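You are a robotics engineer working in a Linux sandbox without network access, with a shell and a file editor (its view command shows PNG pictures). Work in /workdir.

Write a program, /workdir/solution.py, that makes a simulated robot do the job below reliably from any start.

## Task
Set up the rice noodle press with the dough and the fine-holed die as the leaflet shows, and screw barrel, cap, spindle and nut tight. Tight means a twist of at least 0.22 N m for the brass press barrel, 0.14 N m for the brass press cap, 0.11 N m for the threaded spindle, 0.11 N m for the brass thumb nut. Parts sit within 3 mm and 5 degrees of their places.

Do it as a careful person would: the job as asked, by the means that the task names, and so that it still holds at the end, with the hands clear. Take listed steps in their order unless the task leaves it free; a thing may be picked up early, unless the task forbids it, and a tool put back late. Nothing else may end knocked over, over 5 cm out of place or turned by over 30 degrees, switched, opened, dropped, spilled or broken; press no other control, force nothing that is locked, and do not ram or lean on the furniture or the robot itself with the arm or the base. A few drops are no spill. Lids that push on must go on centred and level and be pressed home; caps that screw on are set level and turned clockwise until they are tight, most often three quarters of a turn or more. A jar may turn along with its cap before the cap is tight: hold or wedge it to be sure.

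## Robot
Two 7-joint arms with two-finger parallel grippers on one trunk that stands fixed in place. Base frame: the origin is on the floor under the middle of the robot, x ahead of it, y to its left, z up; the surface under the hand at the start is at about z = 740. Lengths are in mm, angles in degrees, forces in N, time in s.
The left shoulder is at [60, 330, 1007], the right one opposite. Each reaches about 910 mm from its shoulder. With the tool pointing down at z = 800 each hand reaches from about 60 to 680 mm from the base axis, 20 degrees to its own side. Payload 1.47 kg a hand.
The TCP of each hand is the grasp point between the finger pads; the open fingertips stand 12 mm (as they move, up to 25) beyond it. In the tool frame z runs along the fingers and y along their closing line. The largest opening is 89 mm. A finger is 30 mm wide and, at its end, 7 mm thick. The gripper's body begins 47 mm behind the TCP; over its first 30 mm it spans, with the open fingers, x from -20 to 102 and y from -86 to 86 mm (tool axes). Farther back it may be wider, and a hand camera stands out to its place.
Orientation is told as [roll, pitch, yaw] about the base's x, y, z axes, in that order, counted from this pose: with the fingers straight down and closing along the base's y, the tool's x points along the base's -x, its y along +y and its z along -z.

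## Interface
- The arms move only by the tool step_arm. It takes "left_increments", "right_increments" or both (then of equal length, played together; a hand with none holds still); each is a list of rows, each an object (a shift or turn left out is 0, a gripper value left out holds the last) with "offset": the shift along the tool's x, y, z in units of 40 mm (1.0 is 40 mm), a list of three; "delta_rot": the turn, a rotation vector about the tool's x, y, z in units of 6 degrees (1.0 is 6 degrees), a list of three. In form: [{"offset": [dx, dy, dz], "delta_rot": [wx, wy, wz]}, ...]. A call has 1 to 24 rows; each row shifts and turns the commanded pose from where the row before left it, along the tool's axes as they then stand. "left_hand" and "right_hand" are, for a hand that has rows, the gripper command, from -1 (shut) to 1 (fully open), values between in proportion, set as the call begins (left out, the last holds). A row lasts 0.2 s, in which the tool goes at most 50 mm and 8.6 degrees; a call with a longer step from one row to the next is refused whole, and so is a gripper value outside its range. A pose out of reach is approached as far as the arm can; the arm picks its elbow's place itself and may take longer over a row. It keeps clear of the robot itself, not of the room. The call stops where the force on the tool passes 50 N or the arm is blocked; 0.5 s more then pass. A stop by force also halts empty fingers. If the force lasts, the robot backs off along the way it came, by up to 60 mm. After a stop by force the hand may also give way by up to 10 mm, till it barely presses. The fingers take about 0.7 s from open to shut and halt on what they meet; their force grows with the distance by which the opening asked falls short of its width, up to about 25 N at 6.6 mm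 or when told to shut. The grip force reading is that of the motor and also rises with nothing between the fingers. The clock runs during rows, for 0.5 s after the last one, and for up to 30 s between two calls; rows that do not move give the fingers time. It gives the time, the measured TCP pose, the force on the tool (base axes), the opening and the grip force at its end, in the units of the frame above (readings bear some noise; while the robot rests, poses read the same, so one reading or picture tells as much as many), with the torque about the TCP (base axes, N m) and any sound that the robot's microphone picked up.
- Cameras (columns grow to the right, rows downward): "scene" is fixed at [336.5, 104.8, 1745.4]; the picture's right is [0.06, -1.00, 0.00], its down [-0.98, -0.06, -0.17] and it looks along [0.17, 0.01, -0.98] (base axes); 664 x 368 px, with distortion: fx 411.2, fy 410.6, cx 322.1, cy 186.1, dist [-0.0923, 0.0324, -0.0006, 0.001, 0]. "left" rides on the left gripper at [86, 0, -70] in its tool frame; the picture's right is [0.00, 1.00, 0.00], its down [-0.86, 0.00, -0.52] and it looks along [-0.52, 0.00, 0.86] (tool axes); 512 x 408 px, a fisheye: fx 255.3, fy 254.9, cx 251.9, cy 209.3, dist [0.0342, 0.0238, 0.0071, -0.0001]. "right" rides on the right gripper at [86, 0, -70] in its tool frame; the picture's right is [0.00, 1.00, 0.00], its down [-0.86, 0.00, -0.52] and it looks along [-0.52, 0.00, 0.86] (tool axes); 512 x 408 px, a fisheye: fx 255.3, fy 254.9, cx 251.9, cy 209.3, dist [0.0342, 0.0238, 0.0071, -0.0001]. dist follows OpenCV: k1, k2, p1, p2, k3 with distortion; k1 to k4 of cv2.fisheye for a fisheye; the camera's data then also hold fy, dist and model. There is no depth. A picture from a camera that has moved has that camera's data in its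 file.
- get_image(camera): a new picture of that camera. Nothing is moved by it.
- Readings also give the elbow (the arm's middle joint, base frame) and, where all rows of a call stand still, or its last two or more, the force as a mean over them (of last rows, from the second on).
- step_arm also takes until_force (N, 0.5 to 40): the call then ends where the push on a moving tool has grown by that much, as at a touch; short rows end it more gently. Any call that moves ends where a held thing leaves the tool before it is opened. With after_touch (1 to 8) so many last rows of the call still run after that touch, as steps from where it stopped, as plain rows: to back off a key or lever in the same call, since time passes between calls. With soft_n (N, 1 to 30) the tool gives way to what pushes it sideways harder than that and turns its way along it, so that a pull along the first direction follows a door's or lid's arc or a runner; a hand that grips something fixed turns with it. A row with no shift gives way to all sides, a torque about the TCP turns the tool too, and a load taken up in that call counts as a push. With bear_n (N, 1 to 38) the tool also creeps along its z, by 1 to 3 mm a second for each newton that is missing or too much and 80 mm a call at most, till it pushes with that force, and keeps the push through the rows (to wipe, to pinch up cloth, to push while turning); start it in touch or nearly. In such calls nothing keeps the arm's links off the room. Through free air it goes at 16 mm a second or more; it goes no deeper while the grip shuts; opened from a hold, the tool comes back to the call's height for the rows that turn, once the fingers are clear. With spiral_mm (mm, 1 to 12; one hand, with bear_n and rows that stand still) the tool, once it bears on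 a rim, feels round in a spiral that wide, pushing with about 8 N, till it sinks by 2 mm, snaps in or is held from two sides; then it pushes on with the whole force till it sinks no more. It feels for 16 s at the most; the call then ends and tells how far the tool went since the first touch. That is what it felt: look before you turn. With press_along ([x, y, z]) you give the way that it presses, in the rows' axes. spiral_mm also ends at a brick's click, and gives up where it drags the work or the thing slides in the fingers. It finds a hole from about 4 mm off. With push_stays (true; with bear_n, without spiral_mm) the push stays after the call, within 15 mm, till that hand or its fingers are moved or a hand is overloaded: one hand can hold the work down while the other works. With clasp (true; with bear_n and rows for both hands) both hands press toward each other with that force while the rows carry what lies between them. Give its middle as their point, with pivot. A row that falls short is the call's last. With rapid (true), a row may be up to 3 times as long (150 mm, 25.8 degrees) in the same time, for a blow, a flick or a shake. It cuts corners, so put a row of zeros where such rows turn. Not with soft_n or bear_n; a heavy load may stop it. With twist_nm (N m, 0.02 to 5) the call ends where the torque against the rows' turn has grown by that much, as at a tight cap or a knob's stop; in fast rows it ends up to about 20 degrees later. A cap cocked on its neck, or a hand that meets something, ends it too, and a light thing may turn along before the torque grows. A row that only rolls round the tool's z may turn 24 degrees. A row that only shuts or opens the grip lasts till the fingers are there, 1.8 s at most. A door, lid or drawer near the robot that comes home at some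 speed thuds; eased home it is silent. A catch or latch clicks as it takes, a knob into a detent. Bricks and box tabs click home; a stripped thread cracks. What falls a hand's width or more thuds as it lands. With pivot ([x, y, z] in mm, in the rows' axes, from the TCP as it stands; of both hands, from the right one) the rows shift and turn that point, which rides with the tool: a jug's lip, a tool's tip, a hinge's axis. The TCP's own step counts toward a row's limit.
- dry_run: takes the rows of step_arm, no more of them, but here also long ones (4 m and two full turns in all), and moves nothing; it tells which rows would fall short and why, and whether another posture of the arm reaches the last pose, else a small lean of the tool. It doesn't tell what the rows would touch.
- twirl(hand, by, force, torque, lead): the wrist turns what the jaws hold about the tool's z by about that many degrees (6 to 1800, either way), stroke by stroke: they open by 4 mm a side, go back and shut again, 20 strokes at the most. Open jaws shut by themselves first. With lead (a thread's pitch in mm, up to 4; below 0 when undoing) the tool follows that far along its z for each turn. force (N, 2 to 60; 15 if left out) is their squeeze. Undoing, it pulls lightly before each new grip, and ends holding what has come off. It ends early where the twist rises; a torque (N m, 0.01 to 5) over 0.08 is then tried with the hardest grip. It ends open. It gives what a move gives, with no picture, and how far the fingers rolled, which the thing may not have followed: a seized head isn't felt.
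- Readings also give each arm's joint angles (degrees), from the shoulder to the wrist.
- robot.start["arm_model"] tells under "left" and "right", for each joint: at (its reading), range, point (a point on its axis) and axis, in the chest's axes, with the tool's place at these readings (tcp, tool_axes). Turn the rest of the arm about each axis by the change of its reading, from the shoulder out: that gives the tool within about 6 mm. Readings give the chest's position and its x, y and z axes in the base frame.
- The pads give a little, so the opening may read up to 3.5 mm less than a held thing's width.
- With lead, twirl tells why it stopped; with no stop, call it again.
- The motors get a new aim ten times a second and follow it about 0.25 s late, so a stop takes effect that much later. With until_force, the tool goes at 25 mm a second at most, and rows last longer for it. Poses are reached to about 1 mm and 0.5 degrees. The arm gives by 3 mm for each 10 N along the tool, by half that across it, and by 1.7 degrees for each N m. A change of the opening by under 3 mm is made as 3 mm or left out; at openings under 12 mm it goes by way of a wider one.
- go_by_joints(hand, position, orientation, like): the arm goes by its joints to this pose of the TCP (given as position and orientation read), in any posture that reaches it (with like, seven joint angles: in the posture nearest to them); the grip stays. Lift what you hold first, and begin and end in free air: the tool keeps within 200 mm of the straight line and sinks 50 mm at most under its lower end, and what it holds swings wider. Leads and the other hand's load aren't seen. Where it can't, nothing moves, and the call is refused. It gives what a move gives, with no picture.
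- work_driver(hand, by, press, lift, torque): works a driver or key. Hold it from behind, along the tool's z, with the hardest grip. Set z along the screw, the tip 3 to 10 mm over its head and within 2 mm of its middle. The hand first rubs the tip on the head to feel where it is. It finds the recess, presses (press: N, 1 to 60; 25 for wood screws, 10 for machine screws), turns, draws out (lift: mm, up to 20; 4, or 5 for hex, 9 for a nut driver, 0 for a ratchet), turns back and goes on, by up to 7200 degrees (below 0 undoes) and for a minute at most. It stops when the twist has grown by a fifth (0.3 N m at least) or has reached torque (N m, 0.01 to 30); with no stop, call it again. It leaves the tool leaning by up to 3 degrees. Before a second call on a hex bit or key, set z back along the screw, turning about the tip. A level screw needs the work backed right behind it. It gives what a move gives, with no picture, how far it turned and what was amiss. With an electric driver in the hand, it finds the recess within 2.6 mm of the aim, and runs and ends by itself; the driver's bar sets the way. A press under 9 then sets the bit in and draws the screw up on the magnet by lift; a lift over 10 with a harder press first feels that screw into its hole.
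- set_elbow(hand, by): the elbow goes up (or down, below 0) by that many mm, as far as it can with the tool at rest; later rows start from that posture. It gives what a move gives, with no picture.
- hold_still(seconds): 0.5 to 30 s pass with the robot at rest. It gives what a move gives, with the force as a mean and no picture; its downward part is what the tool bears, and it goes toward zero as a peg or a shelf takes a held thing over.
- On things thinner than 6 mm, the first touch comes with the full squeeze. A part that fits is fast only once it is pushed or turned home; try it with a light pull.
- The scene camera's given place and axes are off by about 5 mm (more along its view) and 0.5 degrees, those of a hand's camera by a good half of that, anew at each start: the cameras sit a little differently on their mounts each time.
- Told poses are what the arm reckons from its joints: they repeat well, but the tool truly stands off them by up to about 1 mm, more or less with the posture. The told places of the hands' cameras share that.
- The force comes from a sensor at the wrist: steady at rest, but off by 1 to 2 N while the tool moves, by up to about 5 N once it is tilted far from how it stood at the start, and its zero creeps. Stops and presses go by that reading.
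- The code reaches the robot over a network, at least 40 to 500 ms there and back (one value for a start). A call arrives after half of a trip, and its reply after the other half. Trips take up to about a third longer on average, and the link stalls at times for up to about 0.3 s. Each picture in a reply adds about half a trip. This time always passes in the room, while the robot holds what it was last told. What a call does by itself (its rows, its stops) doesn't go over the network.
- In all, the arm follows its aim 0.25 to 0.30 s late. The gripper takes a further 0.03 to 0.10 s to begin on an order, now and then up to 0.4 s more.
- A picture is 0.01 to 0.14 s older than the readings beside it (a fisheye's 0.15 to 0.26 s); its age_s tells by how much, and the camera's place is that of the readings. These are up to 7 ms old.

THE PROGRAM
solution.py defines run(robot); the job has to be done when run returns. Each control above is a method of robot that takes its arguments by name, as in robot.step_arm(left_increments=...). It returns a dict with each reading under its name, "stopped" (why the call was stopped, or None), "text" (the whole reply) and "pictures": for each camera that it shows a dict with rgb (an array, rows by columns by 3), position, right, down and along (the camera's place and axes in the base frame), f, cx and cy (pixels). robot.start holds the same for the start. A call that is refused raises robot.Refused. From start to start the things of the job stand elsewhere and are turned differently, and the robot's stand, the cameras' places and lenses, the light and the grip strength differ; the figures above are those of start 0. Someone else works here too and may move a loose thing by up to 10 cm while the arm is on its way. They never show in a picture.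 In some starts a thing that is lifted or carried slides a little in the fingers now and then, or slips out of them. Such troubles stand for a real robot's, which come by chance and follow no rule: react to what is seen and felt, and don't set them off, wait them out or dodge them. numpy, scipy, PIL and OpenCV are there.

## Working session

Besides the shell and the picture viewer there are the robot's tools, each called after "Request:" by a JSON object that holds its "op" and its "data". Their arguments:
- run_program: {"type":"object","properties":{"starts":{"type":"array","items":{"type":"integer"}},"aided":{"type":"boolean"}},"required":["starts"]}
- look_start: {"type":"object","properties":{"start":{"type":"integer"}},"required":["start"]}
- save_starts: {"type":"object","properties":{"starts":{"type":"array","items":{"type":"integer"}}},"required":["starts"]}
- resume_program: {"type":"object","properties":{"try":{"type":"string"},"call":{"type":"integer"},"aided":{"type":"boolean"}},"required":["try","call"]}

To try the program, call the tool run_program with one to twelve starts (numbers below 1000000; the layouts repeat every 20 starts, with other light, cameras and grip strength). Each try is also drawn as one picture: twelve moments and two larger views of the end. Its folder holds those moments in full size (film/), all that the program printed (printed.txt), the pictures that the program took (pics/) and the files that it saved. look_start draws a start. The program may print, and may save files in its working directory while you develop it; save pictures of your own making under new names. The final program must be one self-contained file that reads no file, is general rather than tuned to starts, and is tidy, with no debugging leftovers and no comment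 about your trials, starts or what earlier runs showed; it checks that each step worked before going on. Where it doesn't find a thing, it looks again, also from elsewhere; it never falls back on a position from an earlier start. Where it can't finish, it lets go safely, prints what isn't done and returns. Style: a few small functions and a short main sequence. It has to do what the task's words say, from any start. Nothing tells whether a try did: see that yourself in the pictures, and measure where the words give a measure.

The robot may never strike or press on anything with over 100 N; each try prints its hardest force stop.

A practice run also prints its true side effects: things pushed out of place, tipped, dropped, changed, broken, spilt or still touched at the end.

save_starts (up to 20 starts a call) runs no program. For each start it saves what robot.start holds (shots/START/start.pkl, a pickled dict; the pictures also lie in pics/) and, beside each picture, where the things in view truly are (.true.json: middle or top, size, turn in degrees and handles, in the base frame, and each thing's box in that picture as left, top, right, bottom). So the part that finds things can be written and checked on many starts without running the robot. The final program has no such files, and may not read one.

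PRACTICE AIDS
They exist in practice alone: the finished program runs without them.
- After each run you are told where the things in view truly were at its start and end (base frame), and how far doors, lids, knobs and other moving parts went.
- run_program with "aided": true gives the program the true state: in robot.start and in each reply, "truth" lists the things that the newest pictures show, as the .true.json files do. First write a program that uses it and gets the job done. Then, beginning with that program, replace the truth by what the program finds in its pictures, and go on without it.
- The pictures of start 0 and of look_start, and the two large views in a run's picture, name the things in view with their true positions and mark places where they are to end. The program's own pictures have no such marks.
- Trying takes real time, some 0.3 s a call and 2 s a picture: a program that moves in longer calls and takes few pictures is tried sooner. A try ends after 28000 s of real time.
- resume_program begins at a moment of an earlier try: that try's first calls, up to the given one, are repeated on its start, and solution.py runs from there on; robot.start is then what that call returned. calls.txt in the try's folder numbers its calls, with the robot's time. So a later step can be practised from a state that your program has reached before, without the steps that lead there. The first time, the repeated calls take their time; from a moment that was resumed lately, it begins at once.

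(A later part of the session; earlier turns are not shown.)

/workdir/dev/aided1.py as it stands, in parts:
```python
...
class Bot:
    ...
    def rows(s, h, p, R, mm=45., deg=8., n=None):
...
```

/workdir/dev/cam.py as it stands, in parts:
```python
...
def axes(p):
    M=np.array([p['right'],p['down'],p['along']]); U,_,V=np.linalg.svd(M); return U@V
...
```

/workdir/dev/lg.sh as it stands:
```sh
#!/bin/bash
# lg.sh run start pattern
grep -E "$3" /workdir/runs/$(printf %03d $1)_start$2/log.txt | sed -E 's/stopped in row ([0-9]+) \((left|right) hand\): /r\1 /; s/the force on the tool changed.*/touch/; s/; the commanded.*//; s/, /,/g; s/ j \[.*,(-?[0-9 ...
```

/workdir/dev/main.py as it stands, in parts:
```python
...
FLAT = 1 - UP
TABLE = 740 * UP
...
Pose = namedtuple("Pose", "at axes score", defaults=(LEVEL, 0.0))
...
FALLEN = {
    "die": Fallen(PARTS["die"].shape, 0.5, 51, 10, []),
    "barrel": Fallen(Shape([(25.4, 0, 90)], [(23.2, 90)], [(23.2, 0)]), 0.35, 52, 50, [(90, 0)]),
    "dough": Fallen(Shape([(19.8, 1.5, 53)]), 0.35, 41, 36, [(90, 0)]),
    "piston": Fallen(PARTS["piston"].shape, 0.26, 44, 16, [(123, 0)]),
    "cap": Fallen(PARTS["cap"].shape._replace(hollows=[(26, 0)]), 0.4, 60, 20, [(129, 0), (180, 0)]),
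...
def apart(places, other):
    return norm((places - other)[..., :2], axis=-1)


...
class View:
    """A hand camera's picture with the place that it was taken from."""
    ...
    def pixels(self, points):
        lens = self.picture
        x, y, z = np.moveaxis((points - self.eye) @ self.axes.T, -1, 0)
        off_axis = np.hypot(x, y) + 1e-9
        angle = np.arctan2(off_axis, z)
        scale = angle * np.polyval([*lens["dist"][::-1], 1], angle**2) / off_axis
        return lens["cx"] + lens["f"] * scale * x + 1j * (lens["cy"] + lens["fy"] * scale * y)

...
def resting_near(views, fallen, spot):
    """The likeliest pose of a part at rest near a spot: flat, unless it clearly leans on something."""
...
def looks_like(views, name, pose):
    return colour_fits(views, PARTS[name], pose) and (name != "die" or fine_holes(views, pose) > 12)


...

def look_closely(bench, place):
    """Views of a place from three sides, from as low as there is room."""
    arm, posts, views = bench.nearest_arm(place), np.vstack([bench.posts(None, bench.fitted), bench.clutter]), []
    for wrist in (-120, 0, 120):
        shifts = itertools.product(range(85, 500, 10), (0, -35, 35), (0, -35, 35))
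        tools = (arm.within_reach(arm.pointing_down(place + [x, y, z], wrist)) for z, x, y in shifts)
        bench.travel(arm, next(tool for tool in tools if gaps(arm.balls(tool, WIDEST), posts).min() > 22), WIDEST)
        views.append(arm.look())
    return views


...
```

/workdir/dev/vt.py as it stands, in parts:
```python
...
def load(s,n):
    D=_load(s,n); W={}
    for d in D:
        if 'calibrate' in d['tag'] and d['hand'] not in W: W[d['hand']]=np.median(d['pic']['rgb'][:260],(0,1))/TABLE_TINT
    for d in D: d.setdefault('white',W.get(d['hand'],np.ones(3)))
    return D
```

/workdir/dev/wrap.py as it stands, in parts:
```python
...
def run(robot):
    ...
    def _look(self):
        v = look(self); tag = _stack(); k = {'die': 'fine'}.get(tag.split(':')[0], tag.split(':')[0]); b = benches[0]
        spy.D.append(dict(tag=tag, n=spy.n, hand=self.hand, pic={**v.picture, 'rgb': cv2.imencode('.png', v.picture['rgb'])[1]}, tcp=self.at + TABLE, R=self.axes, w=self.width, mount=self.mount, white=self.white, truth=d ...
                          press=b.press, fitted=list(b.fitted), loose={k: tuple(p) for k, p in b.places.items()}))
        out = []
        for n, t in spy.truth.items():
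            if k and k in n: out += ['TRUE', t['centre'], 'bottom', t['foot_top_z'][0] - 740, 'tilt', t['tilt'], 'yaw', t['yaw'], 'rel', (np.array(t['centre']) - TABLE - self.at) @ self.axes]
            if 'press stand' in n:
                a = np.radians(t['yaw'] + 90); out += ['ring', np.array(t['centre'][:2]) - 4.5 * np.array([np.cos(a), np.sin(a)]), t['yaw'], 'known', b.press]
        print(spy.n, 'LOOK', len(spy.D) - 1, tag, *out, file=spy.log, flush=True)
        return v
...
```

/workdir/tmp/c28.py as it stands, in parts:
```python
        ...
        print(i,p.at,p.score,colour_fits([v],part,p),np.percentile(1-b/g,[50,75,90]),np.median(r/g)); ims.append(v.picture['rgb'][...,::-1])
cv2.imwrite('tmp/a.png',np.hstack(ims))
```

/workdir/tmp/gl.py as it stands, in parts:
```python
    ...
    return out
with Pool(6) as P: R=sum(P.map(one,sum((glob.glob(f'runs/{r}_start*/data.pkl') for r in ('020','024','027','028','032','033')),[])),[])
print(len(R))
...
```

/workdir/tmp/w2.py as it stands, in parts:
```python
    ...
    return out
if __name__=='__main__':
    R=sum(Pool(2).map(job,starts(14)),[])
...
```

```bash
cd /workdir && f(){ dev/lg.sh "$@" | sed -E 's/ E \[[^]]*\]//; s/ring \[.*known \[[^]]*\]//; s/nut://'; }; f 34 21 '^(1[5-9]|2[0-9]|3[0-4]|13[3-9]|14[0-4]) ' 330; echo; f 34 21 'screw>close_on' 330 | cut -c1-140; echo; f 34 21 'LOOK' 330 | sed -E 's/ rel.*//' | awk '{k=$6 $10; if(k!=p) print; p=k}'; f 34 21 'leant|blocked' 330 | head
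```

```text
15 1374.5 bring_to_press>line_up>travel>move l [526.7,14.1,1096.5] [0.0,0.1,-83.9] F [0.9,-0.3,0.4] T [0.03,0.14,0.01] w 24.7 28.3 j7 137
16 1376.9 bring_to_press>line_up>travel>move l [526.6,15.8,1062.1] [0.1,0.1,-83.8] F [0.8,-0.5,0.3] T [0.08,0.14,0.01] w 24.7 27.8 j7 137
17 1377.8 bring_to_press>line_up>look>look l [526.5,15.6,1062.0] [0.1,0.1,-83.9] F [0.9,-0.3,0.3] T [0.05,0.14,0.01] w 24.7 28.5 j7 137
18 LOOK 2 bring_to_press>line_up>look  TRUE [527.0,16.0,1038.0] bottom 290.0 tilt 180 yaw 150.0 rel [ 0.3 0.5 24. ]
19 1379.2 bring_to_press>line_up>move l [524.8,15.4,1051.4] [0.0,-0.4,-85.4] F [0.9,-0.3,0.4] T [0.04,0.15,0.01] w 24.7 28.2 j7 135
20 1380.2 bring_to_press>line_up>settle>move l [526.4,15.5,1042.1] [0.1,0.1,-85.4] F [0.8,-0.3,0.5] T [0.05,0.14,0.01] w 24.7 27.7 j7 135
21 1381.3 bring_to_press>line_up>settle l [526.3,15.6,1041.8] [0.1,0.1,-85.4] F [0.9,-0.3,0.2] T [0.04,0.15,0.01] w 24.7 27.5 j7 135
22 1382.5 bring_to_press>line_up>settle l [525.3,15.7,1041.5] [-0.4,0.2,-85.4] F [1.1,-0.5,0.2] T [0.07,0.17,0.01] w 24.7 27.9 j7 135
23 1383.7 bring_to_press>line_up>settle l [525.5,15.7,1041.3] [0.1,0.1,-84.9] F [0.9,-0.3,0.2] T [0.04,0.15,0.01] w 24.7 27.3 j7 136
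24 1385.9 bring_to_press>set_in>lower>move l [525.4,15.4,1031.2] [0.1,0.1,-84.9] F [1.0,-0.5,0.4] T [0.07,0.15,0.01] w 24.7 28.2 j7 136 !! r7 touch
25 1389.6 screw>roll l [525.8,15.4,1026.7] [-0.2,-0.1,-10.8] F [1.1,-0.5,3.4] T [0.03,0.18,0.0] w 24.7 28.1 j7 -137
26 1390.8 screw>grip l [525.5,15.5,1024.6] [-0.2,-0.1,-11.0] F [1.0,-0.3,0.6] T [0.05,0.16,0.01] w 32.9 0.0 j7 -138
27 1394.0 screw>roll l [525.7,15.6,1024.7] [-0.1,-0.1,-83.0] F [1.1,-0.3,0.6] T [0.05,0.18,0.01] w 32.9 0.0 j7 136
28 1395.0 screw>settle>move l [525.4,14.5,1031.0] [-0.1,-0.1,-83.3] F [1.2,-0.2,0.5] T [0.03,0.2,0.0] w 32.9 0.0 j7 136
29 1396.2 screw>settle l [525.8,15.7,1031.0] [0.0,0.4,-82.9] F [0.9,-0.2,0.7] T [0.03,0.14,0.01] w 32.9 0.1 j7 136
30 1397.4 screw>close_on>grip l [525.4,15.6,1031.8] [0.1,0.4,-82.9] F [0.3,-0.4,3.0] T [0.04,0.15,0.0] w 21.6 27.9 j7 136
31 1401.2 screw>roll l [524.8,14.8,1031.0] [-0.1,-0.1,-9.2] F [-0.5,-0.8,6.0] T [0.05,0.24,0.02] w 21.6 27.8 j7 -140
32 1402.8 screw>grip l [524.6,15.0,1030.9] [0.0,0.0,-9.4] F [1.1,-0.2,0.8] T [0.02,0.18,0.01] w 33.1 0.1 j7 -140
33 1406.1 screw>roll l [525.7,15.1,1029.3] [0.2,0.3,-78.5] F [1.0,-0.3,0.6] T [0.05,0.15,0.01] w 33.1 0.1 j7 139
34 1407.1 screw>settle>move l [525.6,15.5,1029.7] [0.1,-0.2,-78.7] F [1.0,-0.1,0.9] T [0.02,0.15,0.01] w 33.1 0.1 j7 139
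133 1634.5 screw>settle l [525.6,15.1,1025.2] [-0.1,-0.1,-70.8] F [1.1,0.0,0.7] T [0.01,0.17,0.01] w 33.1 0.3 j7 143
134 1635.7 screw>close_on>grip l [525.8,15.3,1025.6] [0.0,-0.1,-70.7] F [1.1,0.2,1.5] T [0.02,0.15,0.01] w 25.2 27.9 j7 143
135 1641.3 screw>roll l [525.9,15.2,1025.5] [0.2,0.2,145.7] F [1.1,-0.6,1.6] T [0.02,0.15,0.02] w 25.2 27.5 j7 3
136 1646.9 screw>roll l [525.6,15.5,1025.5] [-0.1,0.1,2.6] F [0.9,-0.5,1.2] T [0.02,0.16,0.01] w 25.2 27.9 j7 -137
137 1647.8 screw>roll l [525.5,15.6,1025.4] [-0.1,0.0,-3.6] F [0.7,-0.2,2.3] T [0.04,0.18,0.02] w 25.2 28.3 j7 -143
138 1649.6 screw>grip l [525.5,15.6,1025.3] [-0.1,0.0,-3.6] F [0.9,-0.1,0.9] T [0.02,0.16,0.01] w 32.9 0.1 j7 -143
139 1653.2 screw>roll l [525.6,15.4,1025.0] [0.1,-0.2,-70.8] F [0.9,-0.2,0.9] T [0.03,0.15,0.01] w 32.9 0.0 j7 143
140 1654.1 screw>settle>move l [525.5,15.4,1025.0] [0.1,-0.2,-70.8] F [0.9,-0.2,0.8] T [0.03,0.15,0.01] w 32.9 0.0 j7 143
141 1655.3 screw>close_on>grip l [525.7,15.3,1025.5] [0.1,-0.2,-70.8] F [1.5,-0.3,0.9] T [0.02,0.19,0.02] w 24.7 27.9 j7 143
142 1656.3 screw>has_caught>move l [525.6,15.1,1029.7] [0.1,-0.2,-70.8] F [1.3,-0.2,0.0] T [0.03,0.17,0.01] w 24.5 27.6 j7 143
143 1657.6 screw>put_down>travel>move l [525.6,15.5,1096.3] [0.1,-0.2,-70.8] F [0.9,0.0,0.8] T [0.01,0.16,0.01] w 0.0 22.4 j7 143 !! r2 the held thing left the tool
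144 1658.8 grip l [525.5,15.5,1096.1] [0.1,-0.2,-70.8] F [1.1,-0.2,0.5] T [0.03,0.18,0.01] w 31.9 0.0 j7 143

30 1397.4 screw>close_on>grip l [525.4,15.6,1031.8] [0.1,0.4,-82.9] F [0.3,-0.4,3.0] T [0.04,0.15,0.0] w 21.6 27.9 j7 136
35 1408.3 screw>close_on>grip l [525.2,15.3,1031.9] [0.1,-0.2,-78.7] F [-0.2,0.2,3.5] T [0.09,0.22,0.01] w 21.1 28.0 j7 139
40 1419.1 screw>close_on>grip l [526.0,15.3,1029.5] [-0.1,0.4,-76.0] F [1.9,-0.5,1.4] T [0.06,0.14,0.01] w 25.2 27.5 j7 140
46 1430.8 screw>close_on>grip l [525.7,15.4,1028.3] [0.2,-0.3,-74.3] F [1.2,0.2,1.3] T [0.05,0.16,0.01] w 24.7 27.7 j7 141
51 1441.4 screw>close_on>grip l [525.8,15.3,1027.2] [0.0,-0.2,-72.8] F [1.2,-0.6,0.9] T [0.05,0.15,0.02] w 25.2 27.8 j7 142
57 1453.4 screw>close_on>grip l [525.3,14.9,1027.3] [-0.1,0.0,-72.0] F [1.2,-0.5,1.2] T [0.05,0.17,0.01] w 24.7 27.9 j7 142
62 1464.3 screw>close_on>grip l [525.8,15.0,1025.1] [-0.1,0.3,-71.7] F [0.9,-0.3,0.9] T [0.03,0.16,0.02] w 24.7 28.0 j7 143
68 1471.7 screw>close_on>grip l [525.4,15.4,1025.6] [-0.2,-0.2,-65.3] F [0.9,-0.3,0.9] T [0.02,0.17,0.01] w 24.7 28.0 j7 149
76 1492.0 screw>close_on>grip l [525.8,14.9,1025.1] [0.1,-0.2,-71.0] F [0.9,-0.3,0.8] T [0.02,0.16,0.01] w 24.7 27.4 j7 143
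83 1511.3 screw>close_on>grip l [526.1,15.0,1024.6] [0.2,0.3,-71.1] F [1.1,-0.3,0.9] T [0.01,0.18,0.02] w 24.5 28.0 j7 143
90 1530.2 screw>close_on>grip l [525.7,15.4,1025.0] [0.0,0.1,-71.4] F [0.9,-0.4,1.1] T [0.04,0.16,0.02] w 24.7 28.1 j7 143
97 1549.1 screw>close_on>grip l [526.0,15.3,1025.5] [-0.2,0.0,-71.1] F [0.5,-0.1,1.2] T [0.0,0.15,0.01] w 25.7 27.5 j7 143
107 1571.7 screw>close_on>grip l [526.2,14.7,1026.6] [-0.1,0.1,-71.1] F [0.6,0.0,2.2] T [-0.01,0.14,0.02] w 24.5 27.7 j7 143
114 1590.7 screw>close_on>grip l [525.5,15.4,1025.8] [0.1,0.2,-71.1] F [0.5,-0.2,2.3] T [0.03,0.16,0.02] w 25.2 27.6 j7 143
126 1615.6 screw>close_on>grip l [525.9,15.2,1026.3] [0.2,0.1,-70.9] F [0.9,0.4,0.9] T [0.01,0.16,0.01] w 25.7 27.9 j7 143
134 1635.7 screw>close_on>grip l [525.8,15.3,1025.6] [0.0,-0.1,-70.7] F [1.1,0.2,1.5] T [0.02,0.15,0.01] w 25.2 27.9 j7 143
141 1655.3 screw>close_on>grip l [525.7,15.3,1025.5] [0.1,-0.2,-70.8] F [1.5,-0.3,0.9] T [0.02,0.19,0.02] w 24.7 27.9 j7 143

7 LOOK 0 pick>pick_upright>hover  TRUE [775.0,334.0,747.0] bottom 0.0 tilt 180 yaw 179.0
18 LOOK 2 bring_to_press>line_up>look  TRUE [527.0,16.0,1038.0] bottom 290.0 tilt 180 yaw 150.0
148 LOOK 3 :find_press>fresh_views>look_round 
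162 LOOK 7 pick>find_part>fresh_views>look_round  TRUE [528.0,16.0,1008.0] bottom 255.0 tilt 156 yaw 120.0
196 LOOK 15 :find_press>fresh_views>look_round 
210 LOOK 19 pick>find_part>fresh_views>look_round  TRUE [527.0,15.0,1004.0] bottom 254.0 tilt 170 yaw 123.0
247 LOOK 27 :find_press>fresh_views>look_round 
261 LOOK 31 pick>find_part>fresh_views>look_round  TRUE [384.0,374.0,7.0] bottom -740.0 tilt 0 yaw 153.0
342 LOOK 48 :find_press>fresh_views>look_round 
356 LOOK 52 pick>find_part>fresh_views>look_round  TRUE [384.0,374.0,7.0] bottom -740.0 tilt 0 yaw 153.0
435 LOOK 69 :find_press>fresh_views>look_round 
449 LOOK 73 pick>find_part>fresh_views>look_round  TRUE [384.0,374.0,7.0] bottom -740.0 tilt 0 yaw 153.0
536 LOOK 90 :find_press>fresh_views>look_round 
551 LOOK 94 pick>find_part>fresh_views>look_round  TRUE [384.0,374.0,7.0] bottom -740.0 tilt 0 yaw 153.0
```

```bash
cd /workdir && cat > tmp/nutcases.py <<'E'
import sys,pickle,cv2,glob,numpy as np
sys.path.insert(0,'dev'); from main import *
from multiprocessing import Pool
np.set_printoptions(precision=2,suppress=True)
def view(d):
    p=dict(d['pic']); p['rgb']=cv2.imdecode(p['rgb'],1); return View(p,Pose(d['tcp']-TABLE,d['R']),d['w'],d['mount'],d['white'])
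def one(f):
    D=pickle.load(open(f,'rb')); out=[]; i=0
    while i<len(D)-2:
        if D[i]['tag'].startswith('nut:') and D[i]['tag'].endswith('look_closely'):
            t=[t for n,t in D[i+2]['truth'].items() if 'nut' in n][0]; c=np.array(t['centre'])-TABLE
            if np.mean([apart(D[i+k]['tcp'],c) for k in range(3)])<75 and t['foot_top_z'][0]<760 and t['foot_top_z'][0]>700 and (t['tilt']<5 or t['tilt']>175):
                V=[view(D[i+k]) for k in range(3)]; p=resting_near(V,FALLEN['nut'],c*FLAT)
                out.append(dict(f=f[5:-9],i=i,c=c,tilt=t['tilt'],D=D[i:i+3],got=(round(p.axes[2,2],2),round(p.score,3),round(apart(p.at,c),1),looks_like(V,'nut',p)),h=[round(D[i+k]['tcp'][2]-740) for k in range(3)]))
            i+=3
        else: i+=1
    return out
if __name__=='__main__':
    with Pool(6) as P: R=sum(P.map(one,sum((glob.glob(f'runs/{r}_start*/data.pkl') for r in ('020','024','027','028','032','033')),[])),[])
    pickle.dump(R,open('tmp/nutcases.pkl','wb')); rows=[]
    for r in R:
        print(r['f'],r['i'],r['c'],r['tilt'],*r['got'],r['h']); row=[]
        for d in r['D']:
            v=view(d); s=v.pixels(r['c'][None])[0]; im=cv2.getRectSubPix(v.picture['rgb'],(64,64),(s.real,s.imag))[...,::-1]
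            im=cv2.resize(im,(160,160),interpolation=cv2.INTER_CUBIC); cv2.putText(im,f"{len(rows)} t{r['tilt']}",(2,14),0,.5,(255,255,0),1); row.append(im)
        rows.append(np.hstack(row))
    while len(rows)%3: rows.append(rows[0]*0)
    cv2.imwrite('tmp/a.png',np.vstack([np.hstack(rows[i:i+3]) for i in range(0,len(rows),3)]))
E
python tmp/nutcases.py
```

```text
024_start45 222 [400. -98.   7.] 180 -1.0 0.366 0.5 True [194, 94, 194]
024_start45 234 [ 547. -213.    7.] 0 1.0 0.516 0.4 True [92, 92, 91]
027_start59 86 [632.  99.   7.] 0 1.0 0.533 0.7 True [92, 132, 92]
027_start57 105 [365. 274.   7.] 0 0.99 0.511 2.0 True [145, 124, 135]
027_start50 92 [751.   2.   7.] 0 1.0 0.469 0.6 True [157, 166, 146]
028_start65 104 [382. -15.   7.] 180 -1.0 0.334 0.6 True [104, 113, 123]
028_start65 116 [381. -15.   7.] 180 -1.0 0.354 0.1 True [106, 124, 125]
028_start65 128 [380. -17.   7.] 180 -1.0 0.361 0.6 True [105, 114, 114]
028_start65 140 [379. -18.   7.] 180 -1.0 0.355 0.5 True [105, 95, 95]
028_start65 152 [378. -22.   7.] 180 -1.0 0.378 0.2 True [106, 95, 106]
028_start65 164 [376. -24.   7.] 180 -1.0 0.375 0.2 True [102, 113, 113]
032_start115 56 [697.  50.   7.] 0 0.99 0.499 1.3 True [185, 185, 174]
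032_start121 93 [683.  96.   7.] 0 1.0 0.517 0.6 True [216, 167, 207]
032_start121 96 [683.  96.   7.] 0 0.92 0.387 5.1 True [217, 256, 177]
033_start21 62 [678. 340.   7.] 0 1.0 0.516 0.1 True [91, 91, 91]
033_start21 75 [693. 277.   7.] 180 1.0 0.374 0.2 True [153, 123, 92]
033_start21 112 [378.  95.   7.] 180 -1.0 0.388 0.6 True [145, 134, 133]
```

View /workdir/tmp/a.png

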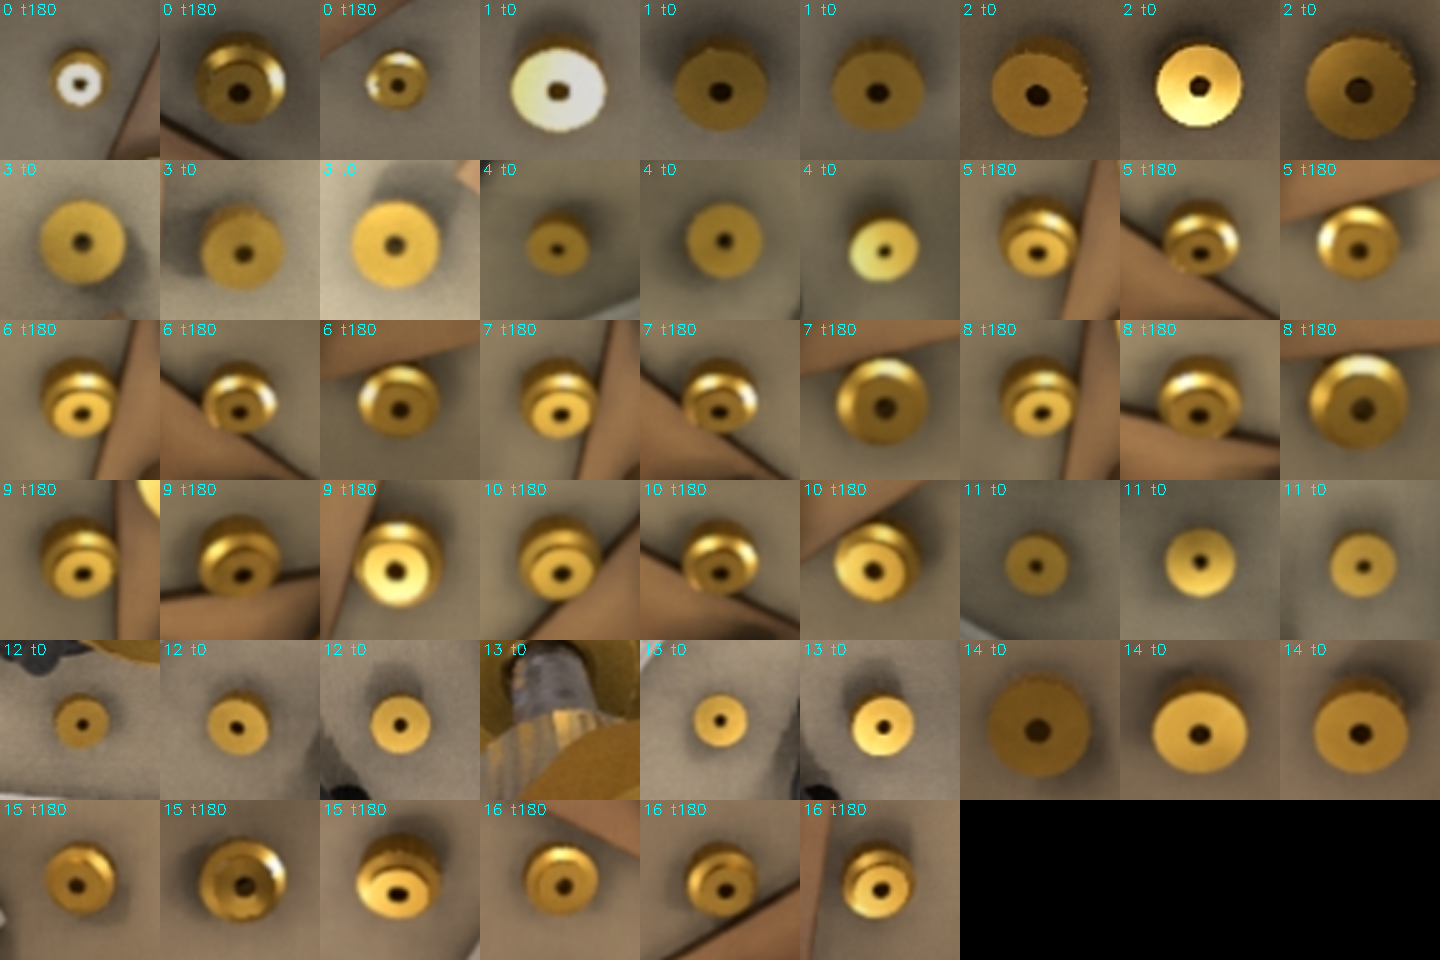

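```bash
cd /workdir; ls; ls dev tmp; wc -l solution.py dev/main.py; diff solution.py dev/main.py
```

```text
dev
pics
runs
shots
solution.py
start0
tmp
dev:
aided1.py
ba.py
build.sh
cam.py
data.py
drop.py
drop2.py
drop3.py
ed.py
fall.py
lg.sh
lib0.py
main.py
main_012.py
main_013.py
main_015.py
main_024.py
main_026.py
main_029.py
main_033.py
mont.py
p1.py
res21.py
vis.py
vt.py
wrap.py

tmp:
a.png
a110.png
a120.png
a121.png
b.png
ba.py
ba2.py
barrels.pkl
c28.py
close.pkl
d1.py
e1.py
e2.py
e3.py
e4.py
e5.py
e6.py
fallen.pkl
gl.py
handy.py
hidden.png
j1.py
j5.py
m.py
m0.png
m11.pkl
m12.png
m18.png
m6.png
mock.py
mounts.pkl
mounts6.pkl
mountsall.pkl
n1.py
nutcases.pkl
nutcases.py
p1.py
p2.py
s1.py
s2.py
s3.py
s4.py
s5.py
s6.py
s7.py
s8.py
t1.py
t10.py
t11.py
t12.py
t13.py
t14.py
t15.py
t2.py
t3.py
t4.py
t5.py
t6.py
t7.py
t8.py
t9.py
u1.py
u2.py
u3.py
v1.py
v2.py
v3.py
v4.py
v5.py
v6.py
v7.py
v8.py
v9.py
w1.py
w2.py
w3.py
w4.py
w5.py
x1.py
y1.py
y2.py
y3.py
y4.py
  1249 solution.py
  1268 dev/main.py
  2517 total
204a205,207
>     def glares(self, points):
>         return np.median(sample(self.picture["rgb"], self.pixels(points))) > 210
> 
382c385
<     """Whether the views show brass, or else no colour at all, where a part would stand."""
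---
>     """Whether the views show brass or its glare, or else no colour at all, where a part would stand."""
386c389,390
<     red, green, blue = colours(views, pose.at + inside @ pose.axes.T).T + 0.05
---
>     points = pose.at + inside @ pose.axes.T
>     red, green, blue = colours(views, points).T + 0.05
388c392,393
<         return np.percentile(1 - blue / green, 75) > 0.25 and np.median(red / green) > 0.9
---
>         washed_out = pose.score > 2 * CONVINCING and all(view.glares(points) for view in views)
>         return washed_out or np.percentile(1 - blue / green, 75) > 0.25 and np.median(red / green) > 0.9
541a547,551
>     def raise_elbow(self):
>         """Lifts the forearm clear of the work, as the elbow sinks inward when the wrist turns far."""
>         with suppress(self.robot.Refused):
>             self.read(self.robot.set_elbow(hand=self.hand, by=300))
> 
549c559
<             self.read(self.robot.set_elbow(hand=self.hand, by=150))
---
>             self.raise_elbow()
575c585
<         """Balls (x, y, z, radius) that cover the hand and the forearm."""
---
>         """Balls (x, y, z, radius) that cover the hand and the forearm, with the elbow raised or sunk."""
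583,584c593,595
<         bulge = 25 * self.side * np.cross(inward, UP)
<         forearm = [(*wrist + (76 + along) * inward + bulge + along / 3 * UP, 72) for along in (0, 70, 140, 210)]
---
>         outward = self.side * np.cross(inward, UP)
>         forearm = [(*wrist + (76 + along) * inward + swing, 72) for along in (0, 70, 140, 210)
>                    for swing in (along / 3 * UP + 25 * outward, along / 8 * UP - along / 3 * outward)]
618a630,631
>             elif name == "crank":  # Which way it will point is not known yet.
>                 posts.append((*at + 50 * UP, 50))
841a855,858
> def upended(name, place):
>     return Pose(place.at + 2 * place.axes @ hull(FALLEN[name].shape)[1], place.axes @ DOWN)
> 
> 
844,846c861
<     if name not in ("die", "barrel", "dough"):
<         return [place]
<     return [place, Pose(place.at + 2 * place.axes @ hull(FALLEN[name].shape)[1], place.axes @ DOWN)]
---
>     return [place, upended(name, place)] if name in ("die", "barrel", "dough") else [place]
925c940,941
<     if arm.move(tool, pace=5, until_force=6) and arm.at[2] > tool.at[2] + 2:
---
>     arm.move(tool, pace=5, until_force=6)
>     if arm.at[2] > tool.at[2] + 2.3:
1019a1036,1037
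>     for arm in bench.arms:
>         arm.raise_elbow()
1160c1178
<     if not has_caught(arm):  # The barrel's ends look alike, but only one fits the stand.
---
>     if not has_caught(arm):
1162c1180,1181
<         bench.places[hold.name] = either_end_up(hold.name, bench.places[hold.name])[-1]
---
>         if hold.name in ("barrel", "nut"):  # Their ends look alike, but only one takes the thread.
>             bench.places[hold.name] = upended(hold.name, bench.places[hold.name])
```

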